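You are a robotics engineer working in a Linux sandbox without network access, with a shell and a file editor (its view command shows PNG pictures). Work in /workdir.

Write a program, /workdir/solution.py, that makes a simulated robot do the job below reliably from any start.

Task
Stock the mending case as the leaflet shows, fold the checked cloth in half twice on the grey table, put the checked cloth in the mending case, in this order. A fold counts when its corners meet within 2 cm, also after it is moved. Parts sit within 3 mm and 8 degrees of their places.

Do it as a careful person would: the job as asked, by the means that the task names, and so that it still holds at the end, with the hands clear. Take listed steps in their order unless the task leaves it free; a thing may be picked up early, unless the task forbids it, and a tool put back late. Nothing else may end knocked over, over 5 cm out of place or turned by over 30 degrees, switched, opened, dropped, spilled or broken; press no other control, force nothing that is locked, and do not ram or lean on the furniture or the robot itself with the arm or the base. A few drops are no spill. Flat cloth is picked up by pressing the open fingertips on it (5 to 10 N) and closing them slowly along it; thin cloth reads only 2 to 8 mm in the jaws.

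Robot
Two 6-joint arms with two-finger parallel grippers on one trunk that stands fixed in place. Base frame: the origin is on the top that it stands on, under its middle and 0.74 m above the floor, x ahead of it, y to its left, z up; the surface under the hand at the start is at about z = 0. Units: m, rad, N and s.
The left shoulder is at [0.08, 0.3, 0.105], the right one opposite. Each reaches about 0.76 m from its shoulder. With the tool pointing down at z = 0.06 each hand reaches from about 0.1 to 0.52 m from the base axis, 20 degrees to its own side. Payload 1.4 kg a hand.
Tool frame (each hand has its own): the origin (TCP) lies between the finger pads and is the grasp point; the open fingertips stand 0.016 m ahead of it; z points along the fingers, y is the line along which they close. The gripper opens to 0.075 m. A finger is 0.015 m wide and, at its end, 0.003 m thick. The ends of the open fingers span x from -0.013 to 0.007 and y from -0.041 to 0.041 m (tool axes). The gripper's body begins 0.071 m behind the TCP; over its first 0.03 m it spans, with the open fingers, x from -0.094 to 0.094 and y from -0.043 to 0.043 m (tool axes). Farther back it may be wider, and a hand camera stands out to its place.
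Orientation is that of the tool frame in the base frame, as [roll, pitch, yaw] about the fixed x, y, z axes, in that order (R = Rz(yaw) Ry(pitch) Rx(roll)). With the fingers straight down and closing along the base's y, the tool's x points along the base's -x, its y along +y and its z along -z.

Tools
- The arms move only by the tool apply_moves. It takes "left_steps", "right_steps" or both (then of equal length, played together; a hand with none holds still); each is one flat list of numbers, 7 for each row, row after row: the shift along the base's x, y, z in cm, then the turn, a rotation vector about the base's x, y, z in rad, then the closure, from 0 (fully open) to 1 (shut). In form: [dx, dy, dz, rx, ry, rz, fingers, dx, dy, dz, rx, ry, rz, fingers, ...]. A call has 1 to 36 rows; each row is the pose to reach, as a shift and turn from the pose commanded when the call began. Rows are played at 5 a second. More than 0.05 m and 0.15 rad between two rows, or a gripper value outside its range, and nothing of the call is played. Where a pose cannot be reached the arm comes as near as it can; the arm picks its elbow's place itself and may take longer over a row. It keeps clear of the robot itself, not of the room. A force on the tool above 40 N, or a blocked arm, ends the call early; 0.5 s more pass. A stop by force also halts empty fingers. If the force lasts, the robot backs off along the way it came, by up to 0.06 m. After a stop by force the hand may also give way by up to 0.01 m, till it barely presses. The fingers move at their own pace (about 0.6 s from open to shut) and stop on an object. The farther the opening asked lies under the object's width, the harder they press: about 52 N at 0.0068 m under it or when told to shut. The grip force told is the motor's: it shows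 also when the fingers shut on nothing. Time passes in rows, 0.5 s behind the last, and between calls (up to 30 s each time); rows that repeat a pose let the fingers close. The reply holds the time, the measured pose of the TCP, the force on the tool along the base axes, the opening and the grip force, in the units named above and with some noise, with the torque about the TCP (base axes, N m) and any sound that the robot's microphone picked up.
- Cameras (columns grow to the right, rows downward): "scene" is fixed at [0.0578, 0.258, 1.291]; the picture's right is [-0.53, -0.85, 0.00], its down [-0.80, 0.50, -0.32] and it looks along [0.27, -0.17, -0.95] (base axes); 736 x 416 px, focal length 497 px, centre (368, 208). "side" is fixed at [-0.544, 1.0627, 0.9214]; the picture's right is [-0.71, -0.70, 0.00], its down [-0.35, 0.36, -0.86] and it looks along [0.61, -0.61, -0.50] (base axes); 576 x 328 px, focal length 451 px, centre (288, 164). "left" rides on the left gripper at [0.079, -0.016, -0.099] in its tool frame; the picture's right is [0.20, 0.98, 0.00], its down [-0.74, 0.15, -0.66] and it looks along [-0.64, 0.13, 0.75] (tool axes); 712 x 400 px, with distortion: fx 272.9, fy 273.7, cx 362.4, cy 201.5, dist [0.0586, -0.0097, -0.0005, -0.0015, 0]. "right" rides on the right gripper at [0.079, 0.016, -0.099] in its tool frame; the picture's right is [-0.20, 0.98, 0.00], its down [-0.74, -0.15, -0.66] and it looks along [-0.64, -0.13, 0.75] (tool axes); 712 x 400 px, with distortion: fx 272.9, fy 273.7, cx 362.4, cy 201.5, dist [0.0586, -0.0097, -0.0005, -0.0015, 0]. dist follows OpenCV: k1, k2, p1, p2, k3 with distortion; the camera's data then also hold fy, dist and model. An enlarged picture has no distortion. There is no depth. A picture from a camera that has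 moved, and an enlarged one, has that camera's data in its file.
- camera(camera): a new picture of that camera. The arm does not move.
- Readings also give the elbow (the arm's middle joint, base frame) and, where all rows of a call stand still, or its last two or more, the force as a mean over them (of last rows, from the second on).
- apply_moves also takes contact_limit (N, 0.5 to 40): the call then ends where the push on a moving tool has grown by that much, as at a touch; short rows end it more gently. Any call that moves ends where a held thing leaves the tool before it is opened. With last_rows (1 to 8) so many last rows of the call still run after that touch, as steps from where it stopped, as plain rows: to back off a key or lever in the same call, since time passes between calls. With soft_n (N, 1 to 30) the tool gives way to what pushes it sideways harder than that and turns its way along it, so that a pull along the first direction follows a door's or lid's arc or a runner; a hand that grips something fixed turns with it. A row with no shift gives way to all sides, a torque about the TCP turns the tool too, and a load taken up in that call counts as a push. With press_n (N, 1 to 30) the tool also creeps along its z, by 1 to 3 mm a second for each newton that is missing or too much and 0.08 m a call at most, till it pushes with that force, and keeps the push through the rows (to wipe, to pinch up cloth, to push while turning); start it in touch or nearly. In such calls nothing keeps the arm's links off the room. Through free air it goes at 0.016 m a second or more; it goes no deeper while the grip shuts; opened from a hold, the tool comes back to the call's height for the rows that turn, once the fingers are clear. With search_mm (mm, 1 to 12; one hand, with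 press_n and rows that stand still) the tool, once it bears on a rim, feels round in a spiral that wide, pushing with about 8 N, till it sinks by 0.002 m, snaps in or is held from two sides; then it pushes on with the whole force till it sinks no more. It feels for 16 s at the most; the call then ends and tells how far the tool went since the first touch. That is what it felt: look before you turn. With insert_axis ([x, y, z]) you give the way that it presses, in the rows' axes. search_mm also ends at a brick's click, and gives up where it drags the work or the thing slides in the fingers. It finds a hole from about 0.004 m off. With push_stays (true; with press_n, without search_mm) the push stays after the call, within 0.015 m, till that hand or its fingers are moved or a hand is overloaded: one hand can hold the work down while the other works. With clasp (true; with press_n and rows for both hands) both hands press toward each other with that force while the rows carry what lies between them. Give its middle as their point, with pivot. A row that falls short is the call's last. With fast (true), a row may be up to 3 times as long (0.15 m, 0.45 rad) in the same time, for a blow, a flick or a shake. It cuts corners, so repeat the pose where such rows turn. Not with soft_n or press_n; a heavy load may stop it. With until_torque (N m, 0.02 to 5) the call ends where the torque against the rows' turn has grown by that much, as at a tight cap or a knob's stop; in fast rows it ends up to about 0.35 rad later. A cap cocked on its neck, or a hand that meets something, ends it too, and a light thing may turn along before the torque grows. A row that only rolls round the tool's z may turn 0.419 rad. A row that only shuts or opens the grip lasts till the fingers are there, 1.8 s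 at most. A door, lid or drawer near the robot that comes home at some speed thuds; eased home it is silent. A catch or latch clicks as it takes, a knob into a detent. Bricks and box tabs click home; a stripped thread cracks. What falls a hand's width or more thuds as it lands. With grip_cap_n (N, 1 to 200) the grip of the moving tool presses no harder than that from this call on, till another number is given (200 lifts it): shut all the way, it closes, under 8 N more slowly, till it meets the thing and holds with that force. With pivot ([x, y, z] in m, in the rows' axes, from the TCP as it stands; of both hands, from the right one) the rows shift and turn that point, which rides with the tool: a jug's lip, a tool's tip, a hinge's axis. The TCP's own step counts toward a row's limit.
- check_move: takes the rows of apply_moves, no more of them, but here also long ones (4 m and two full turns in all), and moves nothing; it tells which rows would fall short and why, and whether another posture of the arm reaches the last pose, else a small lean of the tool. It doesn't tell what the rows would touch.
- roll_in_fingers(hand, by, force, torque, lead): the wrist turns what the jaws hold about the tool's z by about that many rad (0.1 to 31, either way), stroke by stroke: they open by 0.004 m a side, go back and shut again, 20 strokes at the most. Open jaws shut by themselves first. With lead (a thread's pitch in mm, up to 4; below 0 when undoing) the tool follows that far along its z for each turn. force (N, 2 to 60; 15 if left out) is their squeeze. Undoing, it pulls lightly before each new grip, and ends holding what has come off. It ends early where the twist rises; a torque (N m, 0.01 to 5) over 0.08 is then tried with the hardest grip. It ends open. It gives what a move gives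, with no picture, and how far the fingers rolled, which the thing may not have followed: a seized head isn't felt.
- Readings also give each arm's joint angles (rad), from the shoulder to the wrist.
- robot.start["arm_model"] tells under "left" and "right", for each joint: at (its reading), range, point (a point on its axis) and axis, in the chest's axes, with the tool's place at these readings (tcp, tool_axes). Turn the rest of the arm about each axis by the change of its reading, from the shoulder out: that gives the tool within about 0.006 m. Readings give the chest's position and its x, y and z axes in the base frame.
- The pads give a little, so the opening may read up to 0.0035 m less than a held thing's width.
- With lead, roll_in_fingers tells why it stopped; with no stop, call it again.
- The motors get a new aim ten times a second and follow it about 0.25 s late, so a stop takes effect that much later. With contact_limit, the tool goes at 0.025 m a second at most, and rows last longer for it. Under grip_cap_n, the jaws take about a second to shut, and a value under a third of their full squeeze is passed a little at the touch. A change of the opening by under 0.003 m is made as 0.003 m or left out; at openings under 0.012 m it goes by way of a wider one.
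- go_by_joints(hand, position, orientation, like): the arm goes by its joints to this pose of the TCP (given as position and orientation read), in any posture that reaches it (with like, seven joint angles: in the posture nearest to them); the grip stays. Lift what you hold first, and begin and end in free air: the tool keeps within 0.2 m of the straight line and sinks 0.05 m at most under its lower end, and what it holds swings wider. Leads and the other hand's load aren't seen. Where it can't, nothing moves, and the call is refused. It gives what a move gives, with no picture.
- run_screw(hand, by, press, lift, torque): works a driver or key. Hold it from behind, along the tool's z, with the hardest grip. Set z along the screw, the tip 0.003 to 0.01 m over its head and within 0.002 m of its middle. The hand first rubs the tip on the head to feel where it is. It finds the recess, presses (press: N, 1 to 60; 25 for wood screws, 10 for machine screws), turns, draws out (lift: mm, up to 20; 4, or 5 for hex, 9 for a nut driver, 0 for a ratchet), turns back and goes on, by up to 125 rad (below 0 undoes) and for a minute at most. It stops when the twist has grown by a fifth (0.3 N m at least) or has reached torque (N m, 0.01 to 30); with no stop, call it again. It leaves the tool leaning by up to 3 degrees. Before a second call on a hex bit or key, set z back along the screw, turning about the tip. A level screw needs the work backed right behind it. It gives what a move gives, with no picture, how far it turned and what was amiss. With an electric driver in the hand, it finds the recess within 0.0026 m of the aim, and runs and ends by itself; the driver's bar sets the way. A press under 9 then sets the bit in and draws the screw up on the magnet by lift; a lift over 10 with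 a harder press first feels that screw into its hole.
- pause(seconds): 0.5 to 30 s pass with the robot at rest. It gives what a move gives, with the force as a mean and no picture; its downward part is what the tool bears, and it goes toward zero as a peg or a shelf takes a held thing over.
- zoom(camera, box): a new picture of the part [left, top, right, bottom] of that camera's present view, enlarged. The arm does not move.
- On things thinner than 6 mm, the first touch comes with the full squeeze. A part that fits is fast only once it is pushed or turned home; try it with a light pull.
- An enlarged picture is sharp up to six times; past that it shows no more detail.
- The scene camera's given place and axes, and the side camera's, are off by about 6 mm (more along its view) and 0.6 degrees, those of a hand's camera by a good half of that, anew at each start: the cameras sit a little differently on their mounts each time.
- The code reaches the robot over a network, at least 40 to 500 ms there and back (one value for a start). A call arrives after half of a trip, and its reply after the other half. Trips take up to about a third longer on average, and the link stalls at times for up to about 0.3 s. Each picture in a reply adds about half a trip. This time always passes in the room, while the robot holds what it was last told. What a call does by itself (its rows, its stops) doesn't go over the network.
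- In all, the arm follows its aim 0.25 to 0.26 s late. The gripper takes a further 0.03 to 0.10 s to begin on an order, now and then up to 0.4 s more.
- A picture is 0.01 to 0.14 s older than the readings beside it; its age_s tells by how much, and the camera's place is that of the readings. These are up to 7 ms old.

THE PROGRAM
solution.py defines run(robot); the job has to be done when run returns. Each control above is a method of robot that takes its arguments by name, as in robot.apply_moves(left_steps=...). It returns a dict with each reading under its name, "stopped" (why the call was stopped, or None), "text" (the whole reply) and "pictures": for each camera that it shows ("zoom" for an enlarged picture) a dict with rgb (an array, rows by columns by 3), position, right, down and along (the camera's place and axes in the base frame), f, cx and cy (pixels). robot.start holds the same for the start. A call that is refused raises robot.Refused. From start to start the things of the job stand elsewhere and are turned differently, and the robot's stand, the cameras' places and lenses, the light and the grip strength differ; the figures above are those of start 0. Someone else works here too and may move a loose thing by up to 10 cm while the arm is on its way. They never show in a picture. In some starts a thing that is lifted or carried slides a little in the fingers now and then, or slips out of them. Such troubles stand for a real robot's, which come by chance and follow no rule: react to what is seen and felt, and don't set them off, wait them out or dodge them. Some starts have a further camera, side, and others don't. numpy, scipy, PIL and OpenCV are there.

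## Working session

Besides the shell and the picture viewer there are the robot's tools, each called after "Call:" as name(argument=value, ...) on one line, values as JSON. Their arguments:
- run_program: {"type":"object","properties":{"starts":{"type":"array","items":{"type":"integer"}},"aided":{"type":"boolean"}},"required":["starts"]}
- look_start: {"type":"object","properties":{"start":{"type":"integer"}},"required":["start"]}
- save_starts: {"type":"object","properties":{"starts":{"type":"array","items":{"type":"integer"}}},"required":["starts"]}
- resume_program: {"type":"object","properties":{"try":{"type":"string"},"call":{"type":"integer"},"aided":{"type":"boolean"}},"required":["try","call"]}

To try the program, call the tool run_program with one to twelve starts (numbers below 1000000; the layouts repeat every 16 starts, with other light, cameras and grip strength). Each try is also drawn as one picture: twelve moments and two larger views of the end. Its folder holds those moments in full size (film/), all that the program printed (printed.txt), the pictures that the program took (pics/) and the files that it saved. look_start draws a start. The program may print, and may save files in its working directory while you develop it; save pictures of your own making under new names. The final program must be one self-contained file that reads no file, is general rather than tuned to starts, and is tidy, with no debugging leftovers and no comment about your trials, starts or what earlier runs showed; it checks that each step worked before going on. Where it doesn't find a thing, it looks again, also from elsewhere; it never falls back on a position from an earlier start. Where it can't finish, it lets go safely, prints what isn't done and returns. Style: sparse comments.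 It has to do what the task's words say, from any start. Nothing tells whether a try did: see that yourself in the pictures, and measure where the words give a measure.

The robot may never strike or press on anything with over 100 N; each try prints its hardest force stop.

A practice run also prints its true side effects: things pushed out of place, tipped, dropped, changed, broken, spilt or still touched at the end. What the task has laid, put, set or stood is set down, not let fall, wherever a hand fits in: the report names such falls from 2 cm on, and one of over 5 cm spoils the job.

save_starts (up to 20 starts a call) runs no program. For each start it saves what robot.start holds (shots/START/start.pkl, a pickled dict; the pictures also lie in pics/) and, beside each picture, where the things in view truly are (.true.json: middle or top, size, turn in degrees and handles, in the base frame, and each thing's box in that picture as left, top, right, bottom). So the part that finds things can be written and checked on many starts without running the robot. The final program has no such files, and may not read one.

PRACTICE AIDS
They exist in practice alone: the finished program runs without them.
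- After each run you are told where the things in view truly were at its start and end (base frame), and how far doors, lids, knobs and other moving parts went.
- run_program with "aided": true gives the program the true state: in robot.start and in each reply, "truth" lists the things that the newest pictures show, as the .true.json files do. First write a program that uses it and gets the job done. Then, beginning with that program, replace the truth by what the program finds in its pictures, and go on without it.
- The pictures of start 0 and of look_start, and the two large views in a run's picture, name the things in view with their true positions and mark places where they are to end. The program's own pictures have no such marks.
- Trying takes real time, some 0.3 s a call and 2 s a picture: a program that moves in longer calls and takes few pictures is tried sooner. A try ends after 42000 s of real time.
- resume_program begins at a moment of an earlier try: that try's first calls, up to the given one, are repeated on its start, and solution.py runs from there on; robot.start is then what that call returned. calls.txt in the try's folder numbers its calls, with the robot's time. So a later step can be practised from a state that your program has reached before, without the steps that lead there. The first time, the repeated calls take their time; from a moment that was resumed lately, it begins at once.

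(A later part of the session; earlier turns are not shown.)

View /workdir/v/a.png

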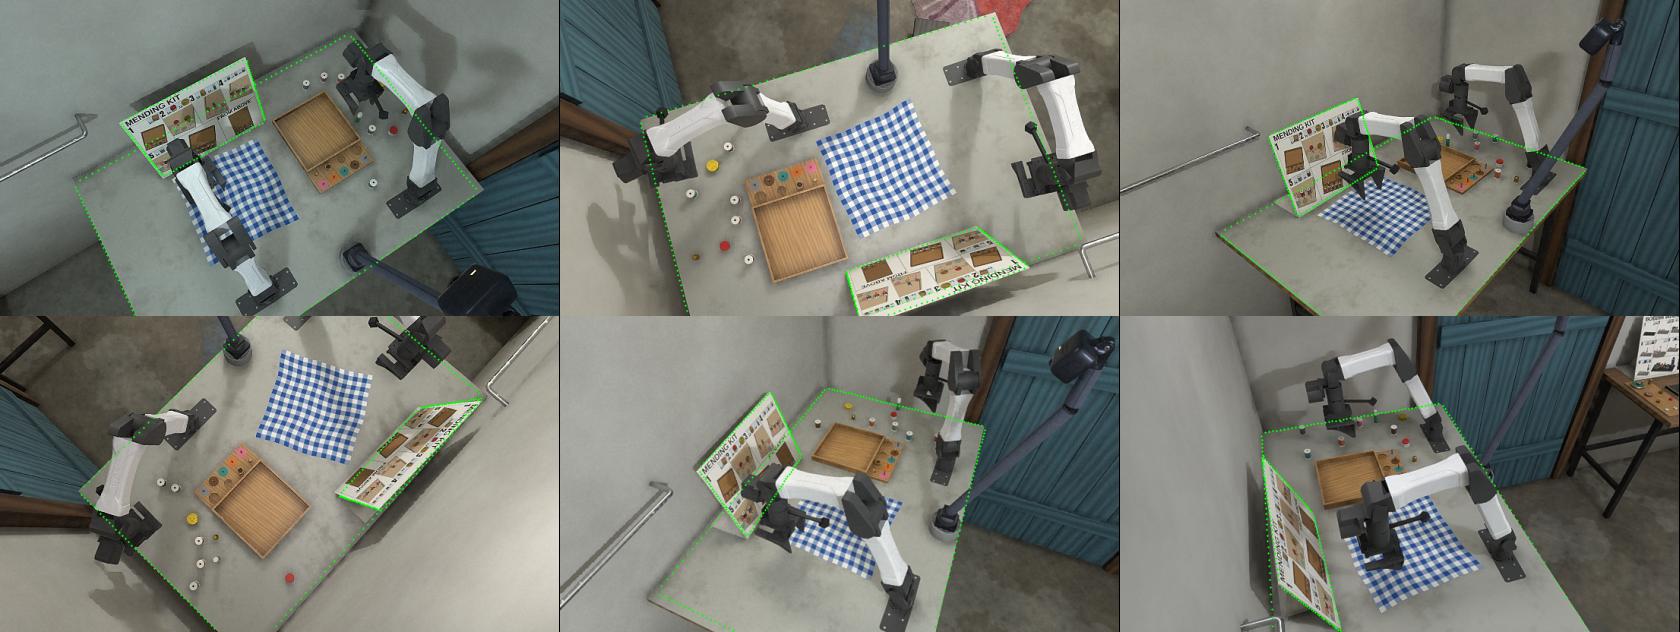

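```bash
cd /workdir && ls -la . src old v | head -120
```

```text
.:
total 68
drwxr-xr-x  9 agent agent 4096 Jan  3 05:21 .
drwxr-xr-x 22 root  root  4096 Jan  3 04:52 ..
-rw-r--r--  1 agent agent 1641 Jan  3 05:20 devlib.py
-rw-r--r--  1 agent agent  757 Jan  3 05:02 mont.py
drwxr-xr-x  2 agent agent 4096 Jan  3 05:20 old
drwxr-xr-x  2 agent agent 4096 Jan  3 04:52 pics
drwxr-xr-x 10 agent agent 4096 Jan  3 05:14 runs
drwxr-xr-x 38 agent agent 4096 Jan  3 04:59 shots
-rw-r--r--  1 agent agent 5336 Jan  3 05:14 solution.py
drwxr-xr-x  2 agent agent 4096 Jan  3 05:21 src
drwxr-xr-x  3 agent agent 4096 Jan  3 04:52 start0
-rw-r--r--  1 agent agent  479 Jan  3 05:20 t1.py
-rw-r--r--  1 agent agent 1408 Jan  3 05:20 t2.py
-rw-r--r--  1 agent agent  629 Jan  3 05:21 t3.py
drwxr-xr-x  2 agent agent 4096 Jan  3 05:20 v

old:
total 68
drwxr-xr-x 2 agent agent 4096 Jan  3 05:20 .
drwxr-xr-x 9 agent agent 4096 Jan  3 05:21 ..
-rw-r--r-- 1 agent agent  788 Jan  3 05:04 an1.py
-rw-r--r-- 1 agent agent 1069 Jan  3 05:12 an2.py
-rw-r--r-- 1 agent agent 2539 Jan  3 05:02 ba1.py
-rw-r--r-- 1 agent agent 5659 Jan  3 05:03 ba2.py
-rw-r--r-- 1 agent agent 1807 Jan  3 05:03 ba3.py
-rw-r--r-- 1 agent agent  748 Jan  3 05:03 ba4.py
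-rw-r--r-- 1 agent agent 2888 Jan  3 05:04 dev.py
-rw-r--r-- 1 agent agent 2386 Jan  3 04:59 e1.py
-rw-r--r-- 1 agent agent 1815 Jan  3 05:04 e2.py
-rw-r--r-- 1 agent agent 1388 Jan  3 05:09 e3.py
-rw-r--r-- 1 agent agent  912 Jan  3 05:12 e4.py
-rw-r--r-- 1 agent agent  778 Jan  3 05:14 e5.py
-rw-r--r-- 1 agent agent 1670 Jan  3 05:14 kin.py
-rw-r--r-- 1 agent agent 1842 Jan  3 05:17 t_self.py

src:
total 48
drwxr-xr-x 2 agent agent  4096 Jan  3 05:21 .
drwxr-xr-x 9 agent agent  4096 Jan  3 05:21 ..
-rw-r--r-- 1 agent agent  5637 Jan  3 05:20 1_geometry.py
-rw-r--r-- 1 agent agent 13342 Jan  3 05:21 2_vision.py
-rw-r--r-- 1 agent agent  5576 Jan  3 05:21 3_room.py
-rw-r--r-- 1 agent agent  8146 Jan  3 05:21 4_parts.py

v:
total 10588
drwxr-xr-x 2 agent agent    4096 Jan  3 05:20 .
drwxr-xr-x 9 agent agent    4096 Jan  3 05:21 ..
-rw-r--r-- 1 agent agent 1704994 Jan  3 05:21 a.png
-rw-r--r-- 1 agent agent 1290410 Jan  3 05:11 b.png
-rw-r--r-- 1 agent agent  181594 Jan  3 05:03 ba.pkl
-rw-r--r-- 1 agent agent 1882030 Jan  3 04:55 m0.png
-rw-r--r-- 1 agent agent 1935541 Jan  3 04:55 m1.png
-rw-r--r-- 1 agent agent 1917115 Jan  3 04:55 m2.png
-rw-r--r-- 1 agent agent 1900156 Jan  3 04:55 m3.png
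-rw-r--r-- 1 agent agent    4066 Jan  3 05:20 parts.json
```

```bash
cd /workdir && cat src/1_geometry.py src/2_vision.py
```

```text
"""Stock the mending case, fold the checked cloth twice and lay it in the case."""
from itertools import product

import cv2
import numpy as np
from scipy.optimize import least_squares, linear_sum_assignment
from scipy.spatial.transform import Rotation

PI = np.pi
X, Y, Z = np.eye(3)


class Trouble(Exception):
    """A step did not work."""


# ---------------------------------------------------------------- geometry

def norm(v):
    return np.linalg.norm(v, axis=-1)


def unit(v):
    return v / np.maximum(norm(v), 1e-9)[..., None]


def rot(vector):
    return Rotation.from_rotvec(vector).as_matrix()


def rotvec(matrix):
    return Rotation.from_matrix(matrix[..., :3, :3]).as_rotvec()


def pose(position, matrix=np.eye(3)):
    position = np.asarray(position, float)
    frame = np.zeros(np.broadcast_shapes(position.shape[:-1], matrix.shape[:-2]) + (4, 4))
    frame[..., :3, :3], frame[..., :3, 3], frame[..., 3, 3] = matrix[..., :3, :3], position, 1
    return frame


def place(frame):
    return frame[..., :3, 3]


def apply(frame, points):
    points = np.asarray(points, float)
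    if frame.ndim == 2:
        return points @ frame[:3, :3].T + place(frame)
    return points @ frame[:, :3, :3].swapaxes(1, 2) + place(frame)[:, None]


def inverse(frame):
    return np.linalg.inv(frame)


def shifted(frame, by):
    return pose(by) @ frame


def nudged(frame, change):
    return pose(place(frame) + change[:3], rot(change[3:6]) @ frame[:3, :3])


def flat(v):
    return v * [1, 1, 0]


def heading(v):
    return np.arctan2(v[..., 1], v[..., 0])


def grid(*axes):
    return np.stack(np.meshgrid(*axes, indexing='ij'), -1).reshape(-1, len(axes)).astype(float)


def span(reach, step):
    return np.arange(-round(reach / step), round(reach / step) + 1) * step


def line(start, end, step=.02, turn=.1, rows=1):
    """Poses on the straight way from start (left out) to end."""
    change = np.r_[place(end) - place(start), rotvec(end @ inverse(start))]
    rows = int(np.ceil(max(norm(change[:3]) / step, norm(change[3:]) / turn, rows)))
    return [nudged(start, change * (i + 1) / rows) for i in range(rows)]


# -------------------------------------------------------------- kinematics

ROOTS = {'left': np.array([.06, .3, .105]), 'right': np.array([.06, -.3, .105])}
DOWN = np.diag([-1., 1., -1.])
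WRIST = np.array([-.044, 0, -.1663])
CAMERA = pose([.078, .017, -.0997], rot([-.5154, -.632, 1.6906]))
TIP = .016
OPEN = .075
LOWER = np.array([-2.583, -1.536, -1.536, -3.107, -1.536, -2.059])
UPPER = np.array([2.583, 2.059, 1.483, -.035, 1.536, 2.059])


def hand_down(yaw, lean=0.):
    """Fingers down, camera looking along yaw; a positive lean points them ahead."""
    return rot(np.multiply.outer(yaw, Z)) @ rot(-np.multiply.outer(lean, Y)) @ DOWN


def links(root, joints):
    """Frames of upper arm, forearm, wrist and tool for rows of joint angles."""
    def turn(i, axis):
        return rot(np.multiply.outer(joints[..., i], axis))
    upper = pose(root, turn(0, Z)) @ pose([.02, 0, 0], turn(1, Y))
    fore = upper @ pose([0, 0, .264], turn(2, Y))
    wrist = fore @ pose([.245, 0, .06], turn(3, Y))
    tool = wrist @ pose([0, 0, -.074], turn(4, -X) @ turn(5, -Z) @ DOWN) @ pose(-WRIST)
    return upper, fore, wrist, tool


def forward(root, joints):
    return links(root, joints)[3]


def backward(root, tool):
    """Joint angles for tool poses; NaN where the arm is too short."""
    wrist = place(tool) + tool[..., :3, :3] @ WRIST - root
    swing = heading(wrist)
    rest = rot(-np.multiply.outer(swing, Z)) @ tool[..., :3, :3] @ DOWN
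    pitch = np.arctan2(rest[..., 0, 2], rest[..., 2, 2])
    bend = np.arcsin(np.clip(rest[..., 1, 2], -1, 1))
    roll = -np.arctan2(rest[..., 1, 0], rest[..., 1, 1])
    out = norm(flat(wrist)) - .02 + .074 * np.sin(pitch)
    up = wrist[..., 2] + .074 * np.cos(pitch)
    fore = np.hypot(.245, .06)
    cosine = (out ** 2 + up ** 2 - .264 ** 2 - fore ** 2) / (2 * .264 * fore)
    fold = np.where(abs(cosine) < 1, np.arccos(np.clip(cosine, -1, 1)), np.nan)
    shoulder = np.arctan2(out, up) - np.arctan2(fore * np.sin(fold), .264 + fore * np.cos(fold))
    elbow = fold - np.arctan2(.245, .06)
    return np.stack([swing, shoulder, elbow, pitch - shoulder - elbow, bend, roll], -1)


def in_range(joints, margin=.015):
    bent = joints[..., 2] > -1.15 + 2 * margin
    return ((joints > LOWER + margin) & (joints < UPPER - margin)).all(-1) & bent


def finger_thickness(z):
    return np.interp(z, [-.055, -.014, TIP], [.028, .007, .003])


FINGER = np.array([[.007, -.066], [.007, TIP], [-.005, TIP], [-.049, -.027], [-.097, -.049],
                   [-.097, -.066]])


def finger_balls(gap):
    """Balls (x, y, z, radius) along the rims of both fingers, in the tool frame."""
    rim = np.vstack([np.linspace(a, b, int(norm(b - a) / .007) + 1, endpoint=False)
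                     for a, b in zip(FINGER[:-1], FINGER[1:])])
    inset = np.c_[np.clip(rim[:, 0], -.094, .0055), np.minimum(rim[:, 1], TIP - .0015)]
    return np.array([[x, side * (gap / 2 + y), z, .0015] for x, z in inset for side in (1, -1)
                     for y in (.0015, finger_thickness(z) - .0015)])


HAND_BALLS = np.vstack([
    grid(np.linspace(-.083, -.005, 4), np.linspace(-.038, .038, 4), [-.079], [.015]),
    grid([-.044], [0], [-.11, -.14, -.166], [.036]),
    grid(np.linspace(0, .065, 6), [.013], [-.112], [.008]),
    [[.091, .019, -.111, .019]]])
LINK_BALLS = (grid([0], [0], np.linspace(0, .264, 9), [.042]),
              np.linspace([0, 0, .03, .05], [.245, 0, .06, .04], 7),
              np.array([[.045, 0, -.074, .042], [.035, 0, -.03, .035]]))


# ---------------------------------------------------------------- pictures

TABLE_TINT = np.array([-.015, -.07])
# log(R/G) and log(B/G) in neutral light, their tolerances, and brightness against the table
COLOURS = {
    'wood': (.26, -.43, .13, .2, .3, 2.5),
    'pink disc': (.6, .16, .2, .16, .3, 2.5),
    'orange disc': (.58, -.7, .16, .28, .3, 2.5),
    'teal disc': (-.65, -.06, .35, .14, .2, 2),
    'brown disc': (.38, -.28, .12, .2, .15, .7),
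    'grey disc': (-.02, -.02, .12, .12, .25, 1.3),
    'pink': (.62, .15, .38, .2, .15, 1.8),
    'orange': (.62, -.7, .3, .5, .15, 1.8),
    'teal': (-.7, -.02, .5, .15, .1, 1.5),
    'brown': (.3, -.19, .2, .2, .1, .75),
    'grey': (-.03, -.02, .12, .12, .2, .8),
    'red': (1.4, -.15, .6, .35, .1, 2),
    'yellow': (.15, -1.3, .16, .75, .2, 2.5),
    'gold': (.3, -1.5, .25, 1, .15, 2.5),
    'green': (-.75, -.55, .45, .3, .1, 1.5),
    'white': (0, -.06, .13, .17, .9, 5),
    'clear': (0, -.02, .15, .15, .55, 5),
    'blue': (-.6, .5, .55, .32, .2, 2),
}


def blur(image, sigma):
    return cv2.GaussianBlur(image, (0, 0), sigma)


def lookup(image, pixels):
    spots = pixels.reshape(-1, 2).astype(np.float32)
    padded = np.vstack([spots, np.zeros((1024 - len(spots) % 1024, 2), np.float32)])
    values = cv2.remap(image, padded.reshape(-1, 1024, 2), None, cv2.INTER_LINEAR,
                       borderMode=cv2.BORDER_REPLICATE)
    return values.reshape(len(padded), -1)[:len(spots)].reshape(pixels.shape[:-1] + image.shape[2:])


def tint(rgb):
    return np.log((rgb[..., ::2] + 3) / (rgb[..., 1:2] + 3))


def grey_of(rgb):
    """The colour of the unsaturated surroundings in a picture."""
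    pixels = rgb[::4, ::4].reshape(-1, 3).astype(np.float32)
    dull = pixels[(norm(tint(pixels) - TABLE_TINT) < .27) & (pixels.mean(1) > .8 * pixels.mean())]
    return np.median(dull if len(dull) > 200 else pixels, 0)


class View:
    """A picture without distortion, and where it was taken from."""

    def __init__(self, rgb, focal, centre, frame, cast, joints=None, fingers=()):
        self.rgb, self.focal, self.centre = rgb.astype(np.float32), focal, np.array(centre)
        self.frame, self.cast, self.joints, self.fingers = frame, cast, joints, fingers
        self.size = np.array(rgb.shape[1::-1])
        self.soft = blur(self.rgb, .8)
        self.level = grey_of(self.rgb).mean()
        self.maps = {}
        hidden = np.zeros(rgb.shape[:2], np.uint8)
        for corners in fingers:
            hull = cv2.convexHull(self.project(corners, np.eye(4)).round().astype(np.int32))
            cv2.fillConvexPoly(hidden, hull, 1)
        self.free = 1 - cv2.dilate(hidden, np.ones((5, 5))).astype(np.float32)
        self.free[:3] = self.free[-3:] = self.free[:, :3] = self.free[:, -3:] = 0

    @property
    def eye(self):
        return place(self.frame)

    def project(self, points, frame=None):
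        frame = self.frame if frame is None else frame
        local = (points - place(frame)) @ frame[:3, :3]
        return self.centre - .5 + self.focal * local[..., :2] / np.maximum(local[..., 2:], .005)

    def ground(self, pixels, height):
        slopes = (pixels + .5 - self.centre) / self.focal
        rays = slopes @ self.frame[:3, :2].T + self.frame[:3, 2]
        return self.eye + rays * (height - self.eye[2]) / np.minimum(rays[..., 2:], -1e-3)

    def shows(self, pixels):
        return lookup(self.free, pixels) > .5

    def scale(self, points):
        """Pixels per metre."""
        return self.focal / np.maximum((points - self.eye) @ self.frame[:3, 2], .03)

    def reduced(self, factor):
        if factor > .8:
            return self
        rgb = cv2.resize(self.rgb, None, fx=factor, fy=factor, interpolation=cv2.INTER_AREA)
        return View(rgb, self.focal * factor, self.centre * factor, self.frame, self.cast,
                    self.joints, self.fingers)

    def colour(self, name):
        if 'tint' not in self.maps:
            self.maps['tint'] = (tint(self.soft) - self.cast).astype(np.float32)
        if name not in self.maps:
            red, blue, red_room, blue_room, dark, bright = COLOURS[name]
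            light = np.log(self.soft.mean(2) / self.level + .01)
            off = (((self.maps['tint'][..., 0] - red) / red_room) ** 2
                   + ((self.maps['tint'][..., 1] - blue) / blue_room) ** 2
                   + ((light - np.clip(light, np.log(dark), np.log(bright))) / .25) ** 2)
            self.maps[name] = (1 / (1 + off ** 3)).astype(np.float32)
        return self.maps[name]

    def grain(self):
        """Direction of the colour edges as a doubled angle, fading out where they are weak."""
        if 'grain' not in self.maps:
            light = np.log(self.soft + 15)
            dx, dy = (cv2.Sobel(light, -1, *order) / 8 for order in ((1, 0), (0, 1)))
            sums = blur(np.dstack([(dx * dx - dy * dy).sum(2), 2 * (dx * dy).sum(2),
                                   (dx * dx + dy * dy).sum(2)]), .7)
            self.maps['grain'] = sums[..., :2] / (sums[..., 2:] + .03 ** 2)
        return self.maps['grain']

    def edges(self, points, tangents, reach, steps=None):
        """The edge nearest to each outline point: which were found, where, and their normals.

        steps holds the expected change of colour across each edge, zero where it is unknown.
        """
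        pixels = self.project(points)
        along = unit(self.project(points + 1e-4 * tangents) - pixels)
        across = along[:, ::-1] * [-1, 1]
        reach = np.clip(reach * self.scale(points), 2, 24)[:, None]
        offsets = span(reach.max() + 2, .5)
        spots = pixels[:, None] + across[:, None] * offsets[:, None]
        colours = sum(lookup(self.soft, spots + along[:, None] * k) for k in (-1.5, 0, 1.5)) / 3
        slopes, offsets = colours[:, 2:] - colours[:, :-2], offsets[1:-1]
        power = norm(slopes)
        if steps is not None:
            power = np.where(norm(steps)[:, None] > 0, (slopes * unit(steps)[:, None]).sum(2), power)
        before, peak, after = power[:, :-2], power[:, 1:-1], power[:, 2:]
        offsets = offsets[1:-1]
        merit = (np.minimum(peak, .12 * self.level) * (peak >= before) * (peak >= after)
                 * np.maximum(1 - .75 * (offsets / reach) ** 2, 0))
        best = np.arange(len(points)), merit.argmax(1)
        before, peak, after = before[best], peak[best], after[best]
        offset = offsets[best[1]] + .25 * (before - after) / np.minimum(before - 2 * peak + after, -1e-6)
        found = (merit[best] > .018 * self.level) & self.shows(pixels)
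        return found, (pixels + across * offset[:, None])[found], across[found]


def ring(centre, radius, count):
    angles = np.arange(count) * 2 * PI / count
    out = np.c_[np.cos(angles), np.sin(angles), 0 * angles]
    return centre + radius * out, np.cross(Z, out)


def stretch(start, end, count):
    points = np.linspace(start, end, count + 2)[1:-1]
    return points, np.tile(unit(np.subtract(end, start)), (count, 1))


def border(corners, count):
    sides = [stretch(a, b, count) for a, b in zip(corners, np.roll(corners, -1, 0))]
    return np.vstack([side[0] for side in sides]), np.vstack([side[1] for side in sides])


def rectangle(low_x, high_x, half_y, height):
    return np.array([[low_x, -half_y, height], [high_x, -half_y, height],
                     [high_x, half_y, height], [low_x, half_y, height]])


def planar(states):
    """Frames on the table from rows of x, y and yaw."""
    return pose(flat(states), rot(np.multiply.outer(states[..., 2], Z)))


def alignment(view, points, tangents):
    """How well the picture's edges run along an outline, point by point."""
    pixels = view.project(points)
    along = unit(view.project(points + 1e-4 * tangents) - pixels)
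    grain = lookup(view.grain(), pixels)
    agreement = (grain[..., 0] * (along[..., 1] ** 2 - along[..., 0] ** 2)
                 - grain[..., 1] * 2 * along[..., 0] * along[..., 1])
    return agreement, view.shows(pixels)


# ---------------------------------------------------------------- the case

# The case's frame lies on the table under the middle peg, with x towards the tray.
BOARD, WALL_TOP, TRAY_FLOOR = .011, .026, .005
CASE_FRONT, CASE_BACK, CASE_SIDE, TRAY_FRONT, WALL = -.023, .297, .117, .063, .006
TRAY_MIDDLE = np.array([.18, 0, TRAY_FLOOR])
THREADS = ('pink', 'orange', 'teal', 'brown', 'grey')
DISC_RGB = np.array([[165, 82, 110], [180, 95, 48], [52, 118, 112], [84, 56, 46], [88, 90, 90]])
WOOD_RGB = np.array([130, 93, 57])
# x, y, height of the mouth, height of the part's foot when home
SEATS = {name: (0, .09 - .045 * i, .034, BOARD) for i, name in enumerate(THREADS)}
SEATS.update({'pin pot': (.041, -.016, BOARD, .007), 'tape measure': (.041, -.084, BOARD, .007),
              'needle tube': (.042, .042, .023, .005), 'thimble': (.042, .09, .023, BOARD)})


def case_marks():
    """Edges on the case: points, tangents, colour steps, the side that hides them, importance."""
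    marks = []

    def add(outline, step=0 * X, hidden_from=0 * X, main=False):
        marks.append(np.hstack([*outline, np.tile([*step, *hidden_from, main], (len(outline[0]), 1))]))

    for name, rgb in zip(THREADS, DISC_RGB):
        add(ring([0, SEATS[name][1], .0112], .01697, 48), WOOD_RGB - rgb, main=True)
        add(ring([0, SEATS[name][1], .034], .00185, 8))
    for name, radius, count in (('pin pot', .01435, 30), ('tape measure', .01835, 36),
                                ('needle tube', .0113, 20), ('needle tube', .0082, 20),
                                ('thimble', .0046, 12)):
        add(ring(SEATS[name][:3], radius, count))
    outward = np.array([-1., 0, 1])
    board, tray = rectangle(CASE_FRONT, .05, CASE_SIDE, BOARD), rectangle(TRAY_FRONT, CASE_BACK, CASE_SIDE, WALL_TOP)
    add(stretch(board[3], board[0], 36), outward, -X, True)
    add(stretch(tray[1], tray[2], 24), outward, X, True)
    for corners, count in ((board, 12), (tray, 30)):
        add(stretch(corners[0], corners[1], count), outward, -Y, True)
        add(stretch(corners[2], corners[3], count), outward, Y, True)
    add(stretch(tray[3], tray[0], 30), -np.ones(3))
    add(stretch(tray[3] + WALL * X, tray[0] + WALL * X, 30), np.ones(3))
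    return np.vstack(marks)


CASE_MARKS = case_marks()


def case_patches():
    patches = {name + ' disc': ring([0, SEATS[name][1], BOARD], .012, 6)[0] for name in THREADS}
    patches['wood'] = np.vstack([border(rectangle(-.019, .28, .112, BOARD), 7)[0],
                                 grid([.021, .06], np.linspace(-.1, .1, 5), [BOARD])])
    return patches


def find_case(view):
    """The case's rough frame in a picture, or None."""
    def likeness(states):
        frames = planar(states)

        def share(name, points):
            pixels = view.project(apply(frames, points))
            return np.where(view.shows(pixels), lookup(view.colour(name), pixels), .25).mean(1)
        shares = {name: share(name, points) for name, points in case_patches().items()}
        wood = shares.pop('wood') - share('wood', border(rectangle(-.04, .33, .15, BOARD), 5)[0])
        shares['grey disc'] *= .4
        return (2 * wood + sum(shares.values())) / 6.4

    spots = grid(np.arange(-.1, .75, .008), np.arange(-.85, .85, .008), [BOARD])
    pixels = view.project(spots)
    states = []
    for name in ('teal', 'pink'):
        strength = lookup(view.colour(name + ' disc'), pixels) * view.shows(pixels)
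        for spot, yaw in product(spots[np.argsort(-strength)[:40]], span(PI, .07)):
            states.append(flat(spot - rot(yaw * Z) @ Y * SEATS[name][1]) + yaw * Z)
    best = states[likeness(np.array(states)).argmax()]
    states = best + grid(span(.012, .002), span(.012, .002), span(.08, .02))
    merit = likeness(states)
    dev('case likeness', merit.max())  #D
    return planar(states[merit.argmax()]) if merit.max() > .45 else None


def fit_case(view, case, doubt=.004, blockers=()):
    """The camera's frame in the case's frame, fitted to the case's edges; None if they don't fit."""
    local = inverse(case) @ view.frame
    given, guess = view.frame, local.copy()
    marks = CASE_MARKS[((place(local) - CASE_MARKS[:, :3]) * CASE_MARKS[:, 9:12]).sum(1) <= 0]
    for part in blockers:
        marks = marks[~part.hides(apply(case, marks[:, :3]), view.eye)]
    reaches = [r for r in (.012, .008, .005, .003) if r <= 2 * doubt] + [.002, .0012, .0008]
    for reach in reaches:
        used = marks[marks[:, 12] > 0] if reach > .002 else marks
        view.frame = local
        shown = view.shows(view.project(used[:, :3])).sum()
        found, pixels, across = view.edges(used[:, :3], used[:, 3:6], reach, used[:, 6:9])
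        noise = max(.4, reach * np.median(view.scale(used[:, :3])) / 4)
        view.frame = given
        if found.sum() < 60:
            return None

        def misses(change):
            frame = nudged(local, change)
            miss = ((view.project(used[found, :3], frame) - pixels) * across).sum(1)
            return np.r_[miss / noise, (place(frame) - place(guess)) / .008]
        fit = least_squares(misses, np.zeros(6), loss='cauchy', x_scale=.003, max_nfev=15)
        local = nudged(local, fit.x)
    good = (abs(fit.fun[:-3]) * noise < .8).sum()
    dev('case fit', good, shown, level=2)  #D
    return local if good > max(70, .4 * shown) else None
```

```bash
cd /workdir && cat src/3_room.py src/4_parts.py devlib.py mont.py
```

```text
# --------------------------------------------------------------- obstacles

def box_distance(points, low, high):
    beyond = np.maximum(np.subtract(low, points), points - high)
    return norm(np.maximum(beyond, 0)) + np.minimum(beyond.max(-1), 0)


def rod_distance(points, foot, axis, radius, length):
    along = (points - foot) @ axis
    aside = np.sqrt(np.maximum(((points - foot) ** 2).sum(-1) - along ** 2, 0)) - radius
    beyond = np.maximum(-along, along - length)
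    return (np.hypot(np.maximum(aside, 0), np.maximum(beyond, 0))
            + np.minimum(np.maximum(aside, beyond), 0))


def body_distance(points):
    """Distance to the robot's fixed parts."""
    near = [rod_distance(points, np.array([-.015, 0, 0]), Z, .05, .1),
            rod_distance(points, np.array([-.015, 0, .05]), unit(Z - .15 * X), .04, .9)]
    near += [box_distance(points - flat(root), [-.036, -.1, 0], [.036, .1, .075]) for root in ROOTS.values()]
    return np.min(near, 0)


def self_clearance(root, frames, balls):
    """Room between a hand and the robot's body, its own shoulder and its upper arm."""
    shoulder = pose(root, rot(np.outer(heading(place(frames[0]) - root), Z)))
    points = [apply(frame, balls[:, :3]) for frame in
              (frames[3], inverse(shoulder) @ frames[3], inverse(frames[0]) @ frames[3])]
    near = [body_distance(points[0]),
            box_distance(points[1], [-.04, -.03, -.03], [.06, .03, .027]),
            box_distance(points[2], [-.044, -.026, -.03], [.044, .026, .264])]
    return (np.min(near, 0) - balls[:, 3]).min(-1)


def case_distance(points):
    """Distance to the case, for points in its frame."""
    mirrored = np.stack([points[..., 0], abs(points[..., 1]), points[..., 2]], -1)
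    boxes = [([CASE_FRONT, -1, 0], [TRAY_FRONT, CASE_SIDE, BOARD]),
             ([TRAY_FRONT, -1, 0], [CASE_BACK, CASE_SIDE, TRAY_FLOOR]),
             ([TRAY_FRONT, -1, 0], [TRAY_FRONT + WALL, CASE_SIDE, WALL_TOP]),
             ([CASE_BACK - WALL, -1, 0], [CASE_BACK, CASE_SIDE, WALL_TOP]),
             ([TRAY_FRONT, CASE_SIDE - WALL, 0], [CASE_BACK, CASE_SIDE, WALL_TOP])]
    radii = {'needle tube': .0115, 'thimble': .007, **dict.fromkeys(THREADS, .003)}
    return np.min([box_distance(mirrored, *box) for box in boxes]
                  + [rod_distance(points, flat(np.array(SEATS[name][:3])), Z, radius, SEATS[name][2])
                     for name, radius in radii.items()], 0)


TABLE_HALF = np.array([.39, .595, 0])
LEAFLET = np.array([[0, .21, 0], [0, -.21, 0], [.098, -.21, .285], [.098, .21, .285]])


def best_fitting(merit, *stages):
    """Grid search for x, y and yaw, each stage round the best of the one before."""
    best = np.zeros(3)
    for axes in stages:
        states = best + grid(*axes)
        merits = np.concatenate([merit(planar(some)) for some in np.array_split(states, 20)])
        best = states[merits.argmax()]
    return planar(best), merits.max()


def find_table(view):
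    points, tangents = border(rectangle(-TABLE_HALF[0], TABLE_HALF[0], TABLE_HALF[1], 0), 50)

    def merit(frames):
        agreement, shown = alignment(view, apply(frames, points), tangents)
        return (agreement * shown).mean(1)
    return best_fitting(merit, (np.arange(.15, .4, .005), span(.26, .005), [0]),
                        (span(.006, .002), span(.006, .002), span(.015, .005)))


def find_leaflet(view):
    points, tangents = border(LEAFLET, 14)
    inward = unit(np.cross(np.cross(tangents, LEAFLET.mean(0) - points), tangents))
    light = np.log(view.soft.mean(2) + 10)
    drawings = grid([.3], np.linspace(-.17, .17, 9), np.linspace(.04, .2, 5))
    drawings[:, 0] = drawings[:, 2] * LEAFLET[2, 0] / LEAFLET[2, 2]

    def merit(frames):
        inner, outer = (view.project(apply(frames, points + k * inward)) for k in (.004, -.008))
        step = np.clip((lookup(light, inner) - lookup(light, outer)) / .2, -1, 1)
        drawn = lookup(view.colour('wood') * view.free, view.project(apply(frames, drawings))).mean(1)
        return (step * view.shows(outer)).mean(1) + np.minimum(drawn, .25)
    return best_fitting(merit, (np.arange(.4, .7, .007), span(.6, .012), span(.3, .04)),
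                        (span(.008, .002), span(.012, .002), span(.04, .01)))


class Room:
    """What stands where, as far as it has been seen."""

    def __init__(self):
        self.table = self.leaflet = self.case = None
        self.parts = {}

    def on_table(self, points, margin=0.):
        return (abs(apply(inverse(self.table), points)) < TABLE_HALF - margin)[..., :2].all(-1)

    def far_distance(self, points):
        """Distance to the leaflet and to the walls that may stand behind and beside the table."""
        local = apply(inverse(self.table), points)
        walls = np.minimum(TABLE_HALF[0] - local[..., 0], TABLE_HALF[1] + .035 - abs(local[..., 1]))
        if self.leaflet is None:
            return walls
        local = apply(inverse(self.leaflet), points)
        slope = unit(LEAFLET[2] - LEAFLET[1])
        local[..., 0] = local[..., 0] * slope[2] - local[..., 2] * slope[0]
        return np.minimum(walls, box_distance(local, [0, -.21, -1], [.15, .21, .29]))

    def distance(self, points, without=None):
        near = self.far_distance(points)
        low = points[..., 2] < .12
        things = [part.distance(points[low]) for part in self.parts.values() if part.name != without]
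        if self.case is not None:
            things.append(case_distance(apply(inverse(self.case), points[low])))
        near[low] = np.min([near[low]] + things, 0)
        return near


# --------------------------------------------------------------- the parts

NEAR, FAR, FLANK = range(3)
ALWAYS, TOP_SEEN, TOP_HIDDEN, FOOT_SEEN = range(4)


class Shape:
    """A round part: its outline and coloured patches as a camera sees them (sizes given in mm)."""

    def __init__(self, radius, height, width, reach, arcs, flanks, patches):
        self.radius, self.height, self.width, self.reach = np.array([radius, height, width, reach]) / 1e3
        rows = [(r, z, share, kind, when, 0, step) for r, z, kind, when, step in arcs
                for share in np.linspace(-.88, .88, 4 + int(r))]
        rows += [(r, z, side, FLANK, ALWAYS, (r1 - r0) / (z1 - z0), 0) for r0, z0, r1, z1 in flanks
                 for r, z in np.linspace([r0, z0], [r1, z1], 3 + int((z1 - z0) / 3)) for side in (1, -1)]
        self.edge = np.array(rows) / [1e3, 1e3, 1, 1, 1, 1, 1]
        self.colours = [colour for colour, *_ in patches]
        self.patch = np.array([(r / 1e3, z / 1e3, share, kind, when, 0, i)
                               for i, (_, r, heights, kind, when) in enumerate(patches)
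                               for z in heights for share in (-.55, 0, .55)])

    def lay_out(self, rows, foot, axis, eye):
        """Points, tangents and visibility of rows for each guess of foot and axis."""
        foot, axis = foot[:, None], axis[:, None]
        r, z, share, kind, when, slope = rows.T[:6]
        above = ((eye - foot) * axis).sum(-1)
        aside = eye - foot - above[..., None] * axis
        limit = np.arccos(np.minimum(r / norm(aside), 1))
        angle = np.where(kind == FAR, PI + share * (PI - limit), share * limit)[..., None]
        facing = unit(aside)
        sideways = np.cross(axis, facing)
        cosine, sine = np.cos(angle), np.sin(angle)
        out = cosine * facing + sine * sideways
        tangents = np.where((kind == FLANK)[:, None], axis + slope[:, None] * out,
                            cosine * sideways - sine * facing)
        top = above > self.height + .1 * norm(aside)
        shown = ((when == ALWAYS) | (when == TOP_SEEN) & top | (when == TOP_HIDDEN) & ~top
                 | (when == FOOT_SEEN) & (above < 0))
        return foot + r[:, None] * out + z[:, None] * axis, tangents, shown


def spool(thread):
    return Shape(12.5, 34, 24, 14,
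                 [(12.3, 34, FAR, TOP_SEEN, 0), (12.5, 34, NEAR, TOP_HIDDEN, 0),
                  (3.3, 34, NEAR, TOP_SEEN, 1), (3.3, 34, FAR, TOP_SEEN, 1),
                  (12.5, 32, NEAR, ALWAYS, -1), (11.2, 2, NEAR, ALWAYS, 1),
                  (12.5, 0, NEAR, ALWAYS, 0), (12.5, 0, FAR, FOOT_SEEN, 0)],
                 [(11.2, 6, 11.2, 26)],
                 [(thread, 11.2, (8, 16, 23), NEAR, ALWAYS), ('white', 8.5, (34,), FAR, TOP_SEEN)])


SHAPES = {thread: spool(thread) for thread in THREADS}
SHAPES['pin pot'] = Shape(
    14.5, 26, 28, 12,
    [(14.3, 26, FAR, TOP_SEEN, 0), (14.3, 26, NEAR, TOP_HIDDEN, 0), (14.5, 19, NEAR, ALWAYS, 0),
     (13.5, 0, NEAR, ALWAYS, 0), (13.5, 0, FAR, FOOT_SEEN, 0)],
    [(13.5, 3, 13.5, 14), (14.5, 20, 14.5, 24)],
    [('red', 14.5, (22,), NEAR, ALWAYS), ('red', 10, (26,), FAR, TOP_SEEN),
     ('clear', 13.5, (5, 11), NEAR, ALWAYS)])
SHAPES['tape measure'] = Shape(
    18, 16, 35, 6.5,
    [(17.7, 16, FAR, TOP_SEEN, 0), (17.7, 16, NEAR, TOP_HIDDEN, 0), (17.7, 0, NEAR, ALWAYS, 0),
     (17.7, 0, FAR, FOOT_SEEN, 0)],
    [(17.8, 2, 17.8, 14)],
    [('yellow', 17.8, (4, 11), NEAR, ALWAYS), ('yellow', 13, (16,), FAR, TOP_SEEN)])
SHAPES['thimble'] = Shape(
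    9, 22, 16, 6,
    [(9, .5, NEAR, ALWAYS, 0), (9, .5, FAR, FOOT_SEEN, 0), (5.5, 21, FAR, TOP_SEEN, 0)],
    [(8.3, 4, 7.7, 15)],
    [('gold', 8, (4, 10, 16), NEAR, ALWAYS), ('gold', 3, (22,), FAR, TOP_SEEN)])
SHAPES['needle tube'] = Shape(
    8, 61, 15, 38,
    [(7, 61, FAR, TOP_SEEN, 0), (7, 61, NEAR, TOP_HIDDEN, 0), (7.7, 45, NEAR, ALWAYS, -1),
     (7.3, 0, NEAR, ALWAYS, 0), (7.3, 0, FAR, FOOT_SEEN, 0)],
    [(7.5, 3, 7.5, 42), (7.7, 48, 7.7, 58)],
    [('green', 7.5, (6, 17, 28, 39), NEAR, ALWAYS), ('clear', 7.7, (50, 57), NEAR, ALWAYS)])


class Part:
    """A part with the middle of its foot and its axis."""

    def __init__(self, name, foot, axis=Z, merit=1.):
        self.name, self.shape, self.foot, self.axis, self.merit = name, SHAPES[name], foot, axis, merit

    @property
    def middle(self):
        return self.foot + self.axis * self.shape.height / 2

    def moved(self, frame):
        return Part(self.name, apply(frame, self.foot), frame[:3, :3] @ self.axis, self.merit)

    def distance(self, points):
        return rod_distance(points, self.foot, self.axis, self.shape.radius, self.shape.height)

    def hides(self, points, eye):
        rays = points[:, None] + unit(eye - points)[:, None] * np.arange(0, .13, .003)[:, None]
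        return self.distance(rays).min(1) < .002

    def outline(self, eye):
        points, tangents, shown = self.shape.lay_out(self.shape.edge, self.foot[None], self.axis[None], eye)
        return points[0], tangents[0], shown[0]


def colour_merit(view, shape, feet, axes):
    points, _, shown = shape.lay_out(shape.patch, feet, axes, view.eye)
    pixels = view.project(points)
    merit = 1.
    for i, colour in enumerate(shape.colours):
        group = shape.patch[:, 6] == i
        share = (lookup(view.colour(colour) * view.free, pixels[:, group])).mean(1)
        merit = merit * np.where(shown[:, group].any(1), .3 + .7 * share if i else share, .85)
    return merit


def part_merit(view, shape, feet, axes):
    points, tangents, shown = shape.lay_out(shape.edge[::2], feet, axes, view.eye)
    agreement, in_view = alignment(view, points, tangents)
    outline = (agreement * (shown & in_view)).sum(1) / shown.sum(1)
    return outline * np.sqrt(colour_merit(view, shape, feet, axes))


def best_guess(view, name, feet, axes):
    axes = np.broadcast_to(axes, feet.shape)
    merit = part_merit(view, SHAPES[name], feet, axes)
    best = merit.argmax()
    return Part(name, feet[best], axes[best], merit[best])


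def find_standing(view, name, spots, tries=12):
    """Upright parts of this kind near any of the spots on the table."""
    shape = SHAPES[name]
    spots = spots[view.shows(view.project(spots + shape.height / 2 * Z))]
    if not len(spots):
        return []
    merit = colour_merit(view, shape, spots, np.broadcast_to(Z, spots.shape))
    if name in THREADS:
        light = np.log(view.soft.mean(2) + 10)
        tops = spots + shape.height * Z
        rim = lookup(light, view.project(tops[:, None] + ring(0 * Z, .008, 6)[0]))
        merit *= np.clip(.15 + 4 * (rim.min(1) - lookup(light, view.project(tops))), .05, 1)
    found = []
    while len(found) < tries and merit.max() > .03:
        spot = spots[merit.argmax()]
        merit[norm(spots - spot) < .012] = 0
        found.append(best_guess(view, name, spot + grid(span(.005, .001), span(.005, .001), [0]), Z))
    return [part for part in found if part.merit > .2]


def fit_part(view, part, firmness, reach=.003):
    """The part fitted to its edges; firmness holds shift and tilt near the guess (1/m, 1/rad)."""
    def changed(change):
        axis = unit(part.axis + np.cross(change[3:], part.axis))
        return Part(part.name, part.middle + change[:3] - axis * part.shape.height / 2, axis)

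    change = np.zeros(6)
    for reach in (reach, .0015, .0008, .0005):
        points, tangents, shown = changed(change).outline(view.eye)
        steps = np.outer(part.shape.edge[:, 6], np.ones(3))
        found, pixels, across = view.edges(points[shown], tangents[shown], reach, steps[shown])
        noise = max(.5, reach * view.scale(part.middle) / 4)
        used = np.flatnonzero(shown)[found]

        def misses(change):
            miss = ((view.project(changed(change).outline(view.eye)[0][used]) - pixels) * across).sum(1)
            return np.r_[np.sign(miss) * np.sqrt(np.log1p((miss / noise) ** 2)), change * firmness]
        fit = least_squares(misses, change, x_scale=[.001] * 3 + [.03] * 3, max_nfev=15)
        change = fit.x
    fitted = changed(change)
    fitted.merit = (abs(fit.fun[:-6]) < 1.2).sum() / shown.sum()
    return fitted
import glob,pickle,json,sys,time
from mont import mont
def dev(*a,level=1,**k):
    if level<=VERB: print(*[np.round(x,4) if isinstance(x,(np.ndarray,float,np.floating)) else x for x in a])
VERB=1
for f in sorted(glob.glob('/workdir/src/[0-9]*.py')): exec(compile(open(f).read(),f,'exec'))
np.set_printoptions(precision=4,suppress=True,linewidth=200)
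def picframe(p): return pose(p['position'],Rotation.from_matrix(np.array([p['right'],p['down'],p['along']]).T).as_matrix())
def shot(i,name='scene'):
    p=pickle.load(open(f'/workdir/shots/{i}/start.pkl','rb'))['pictures'][name]; rgb=p['rgb']
    if 'dist' in p:
        K=np.array([[p['f'],0,p['cx']-.5],[0,p['fy'],p['cy']-.5],[0,0,1]]); K2=K.copy(); K2[1,1]=p['f']; rgb=cv2.undistort(rgb,K,p['dist'],None,K2)
    return View(rgb,p['f'],(p['cx'],p['cy']),picframe(p),tint(grey_of(rgb))-TABLE_TINT)
def truth(i):
    T={}
    for j in range(i%16,36,16):
      for f in glob.glob(f'/workdir/shots/{j}/pics/*.true.json'):
        for t in json.load(open(f))['things']: T[(t['name'],tuple(t.get('centre',t.get('top'))))]=t
    return list(T.values())
def bgr(v): return np.ascontiguousarray(v.rgb[...,::-1].astype(np.uint8))
def dots(im,uv,col=(0,255,0),r=0):
    for u,v in uv.reshape(-1,2):
        if 0<=u<im.shape[1]-1 and 0<=v<im.shape[0]-1: cv2.circle(im,(int(round(u)),int(round(v))),r,col,-1)
    return im
def truecase(i):
    tr=[t for t in truth(i) if t['name']=='mending case' and 'top' in t][0]['top']; return pose([tr[0]-.18,tr[1],0])
def trueparts(i):
    T=[t for t in json.load(open(f'/workdir/v/parts.json'))[str(i%16)].items()]
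    return {k:np.array(v+[0.]) for k,v in T}
import sys,cv2,numpy as np,os
def mont(fs,out,cols=2,w=736,label=True):
    ims=[]
    for f in fs:
        im=cv2.imread(f) if isinstance(f,str) else f
        h=int(w*416/736)
        s=min(w/im.shape[1],h/im.shape[0])
        im=cv2.resize(im,None,fx=s,fy=s,interpolation=cv2.INTER_AREA if s<1 else cv2.INTER_LINEAR)[:h,:w]
        c=np.zeros((h,w,3),np.uint8); c[:im.shape[0],:im.shape[1]]=im
        if label and isinstance(f,str): cv2.putText(c,os.path.basename(f)[:-4],(3,12),0,.45,(0,255,255),1)
        ims.append(c)
    while len(ims)%cols: ims.append(ims[0]*0)
    cv2.imwrite(out,np.vstack([np.hstack(ims[i:i+cols]) for i in range(0,len(ims),cols)]))
if __name__=='__main__':
    mont(sys.argv[4:],sys.argv[1],int(sys.argv[2]),int(sys.argv[3]))
```

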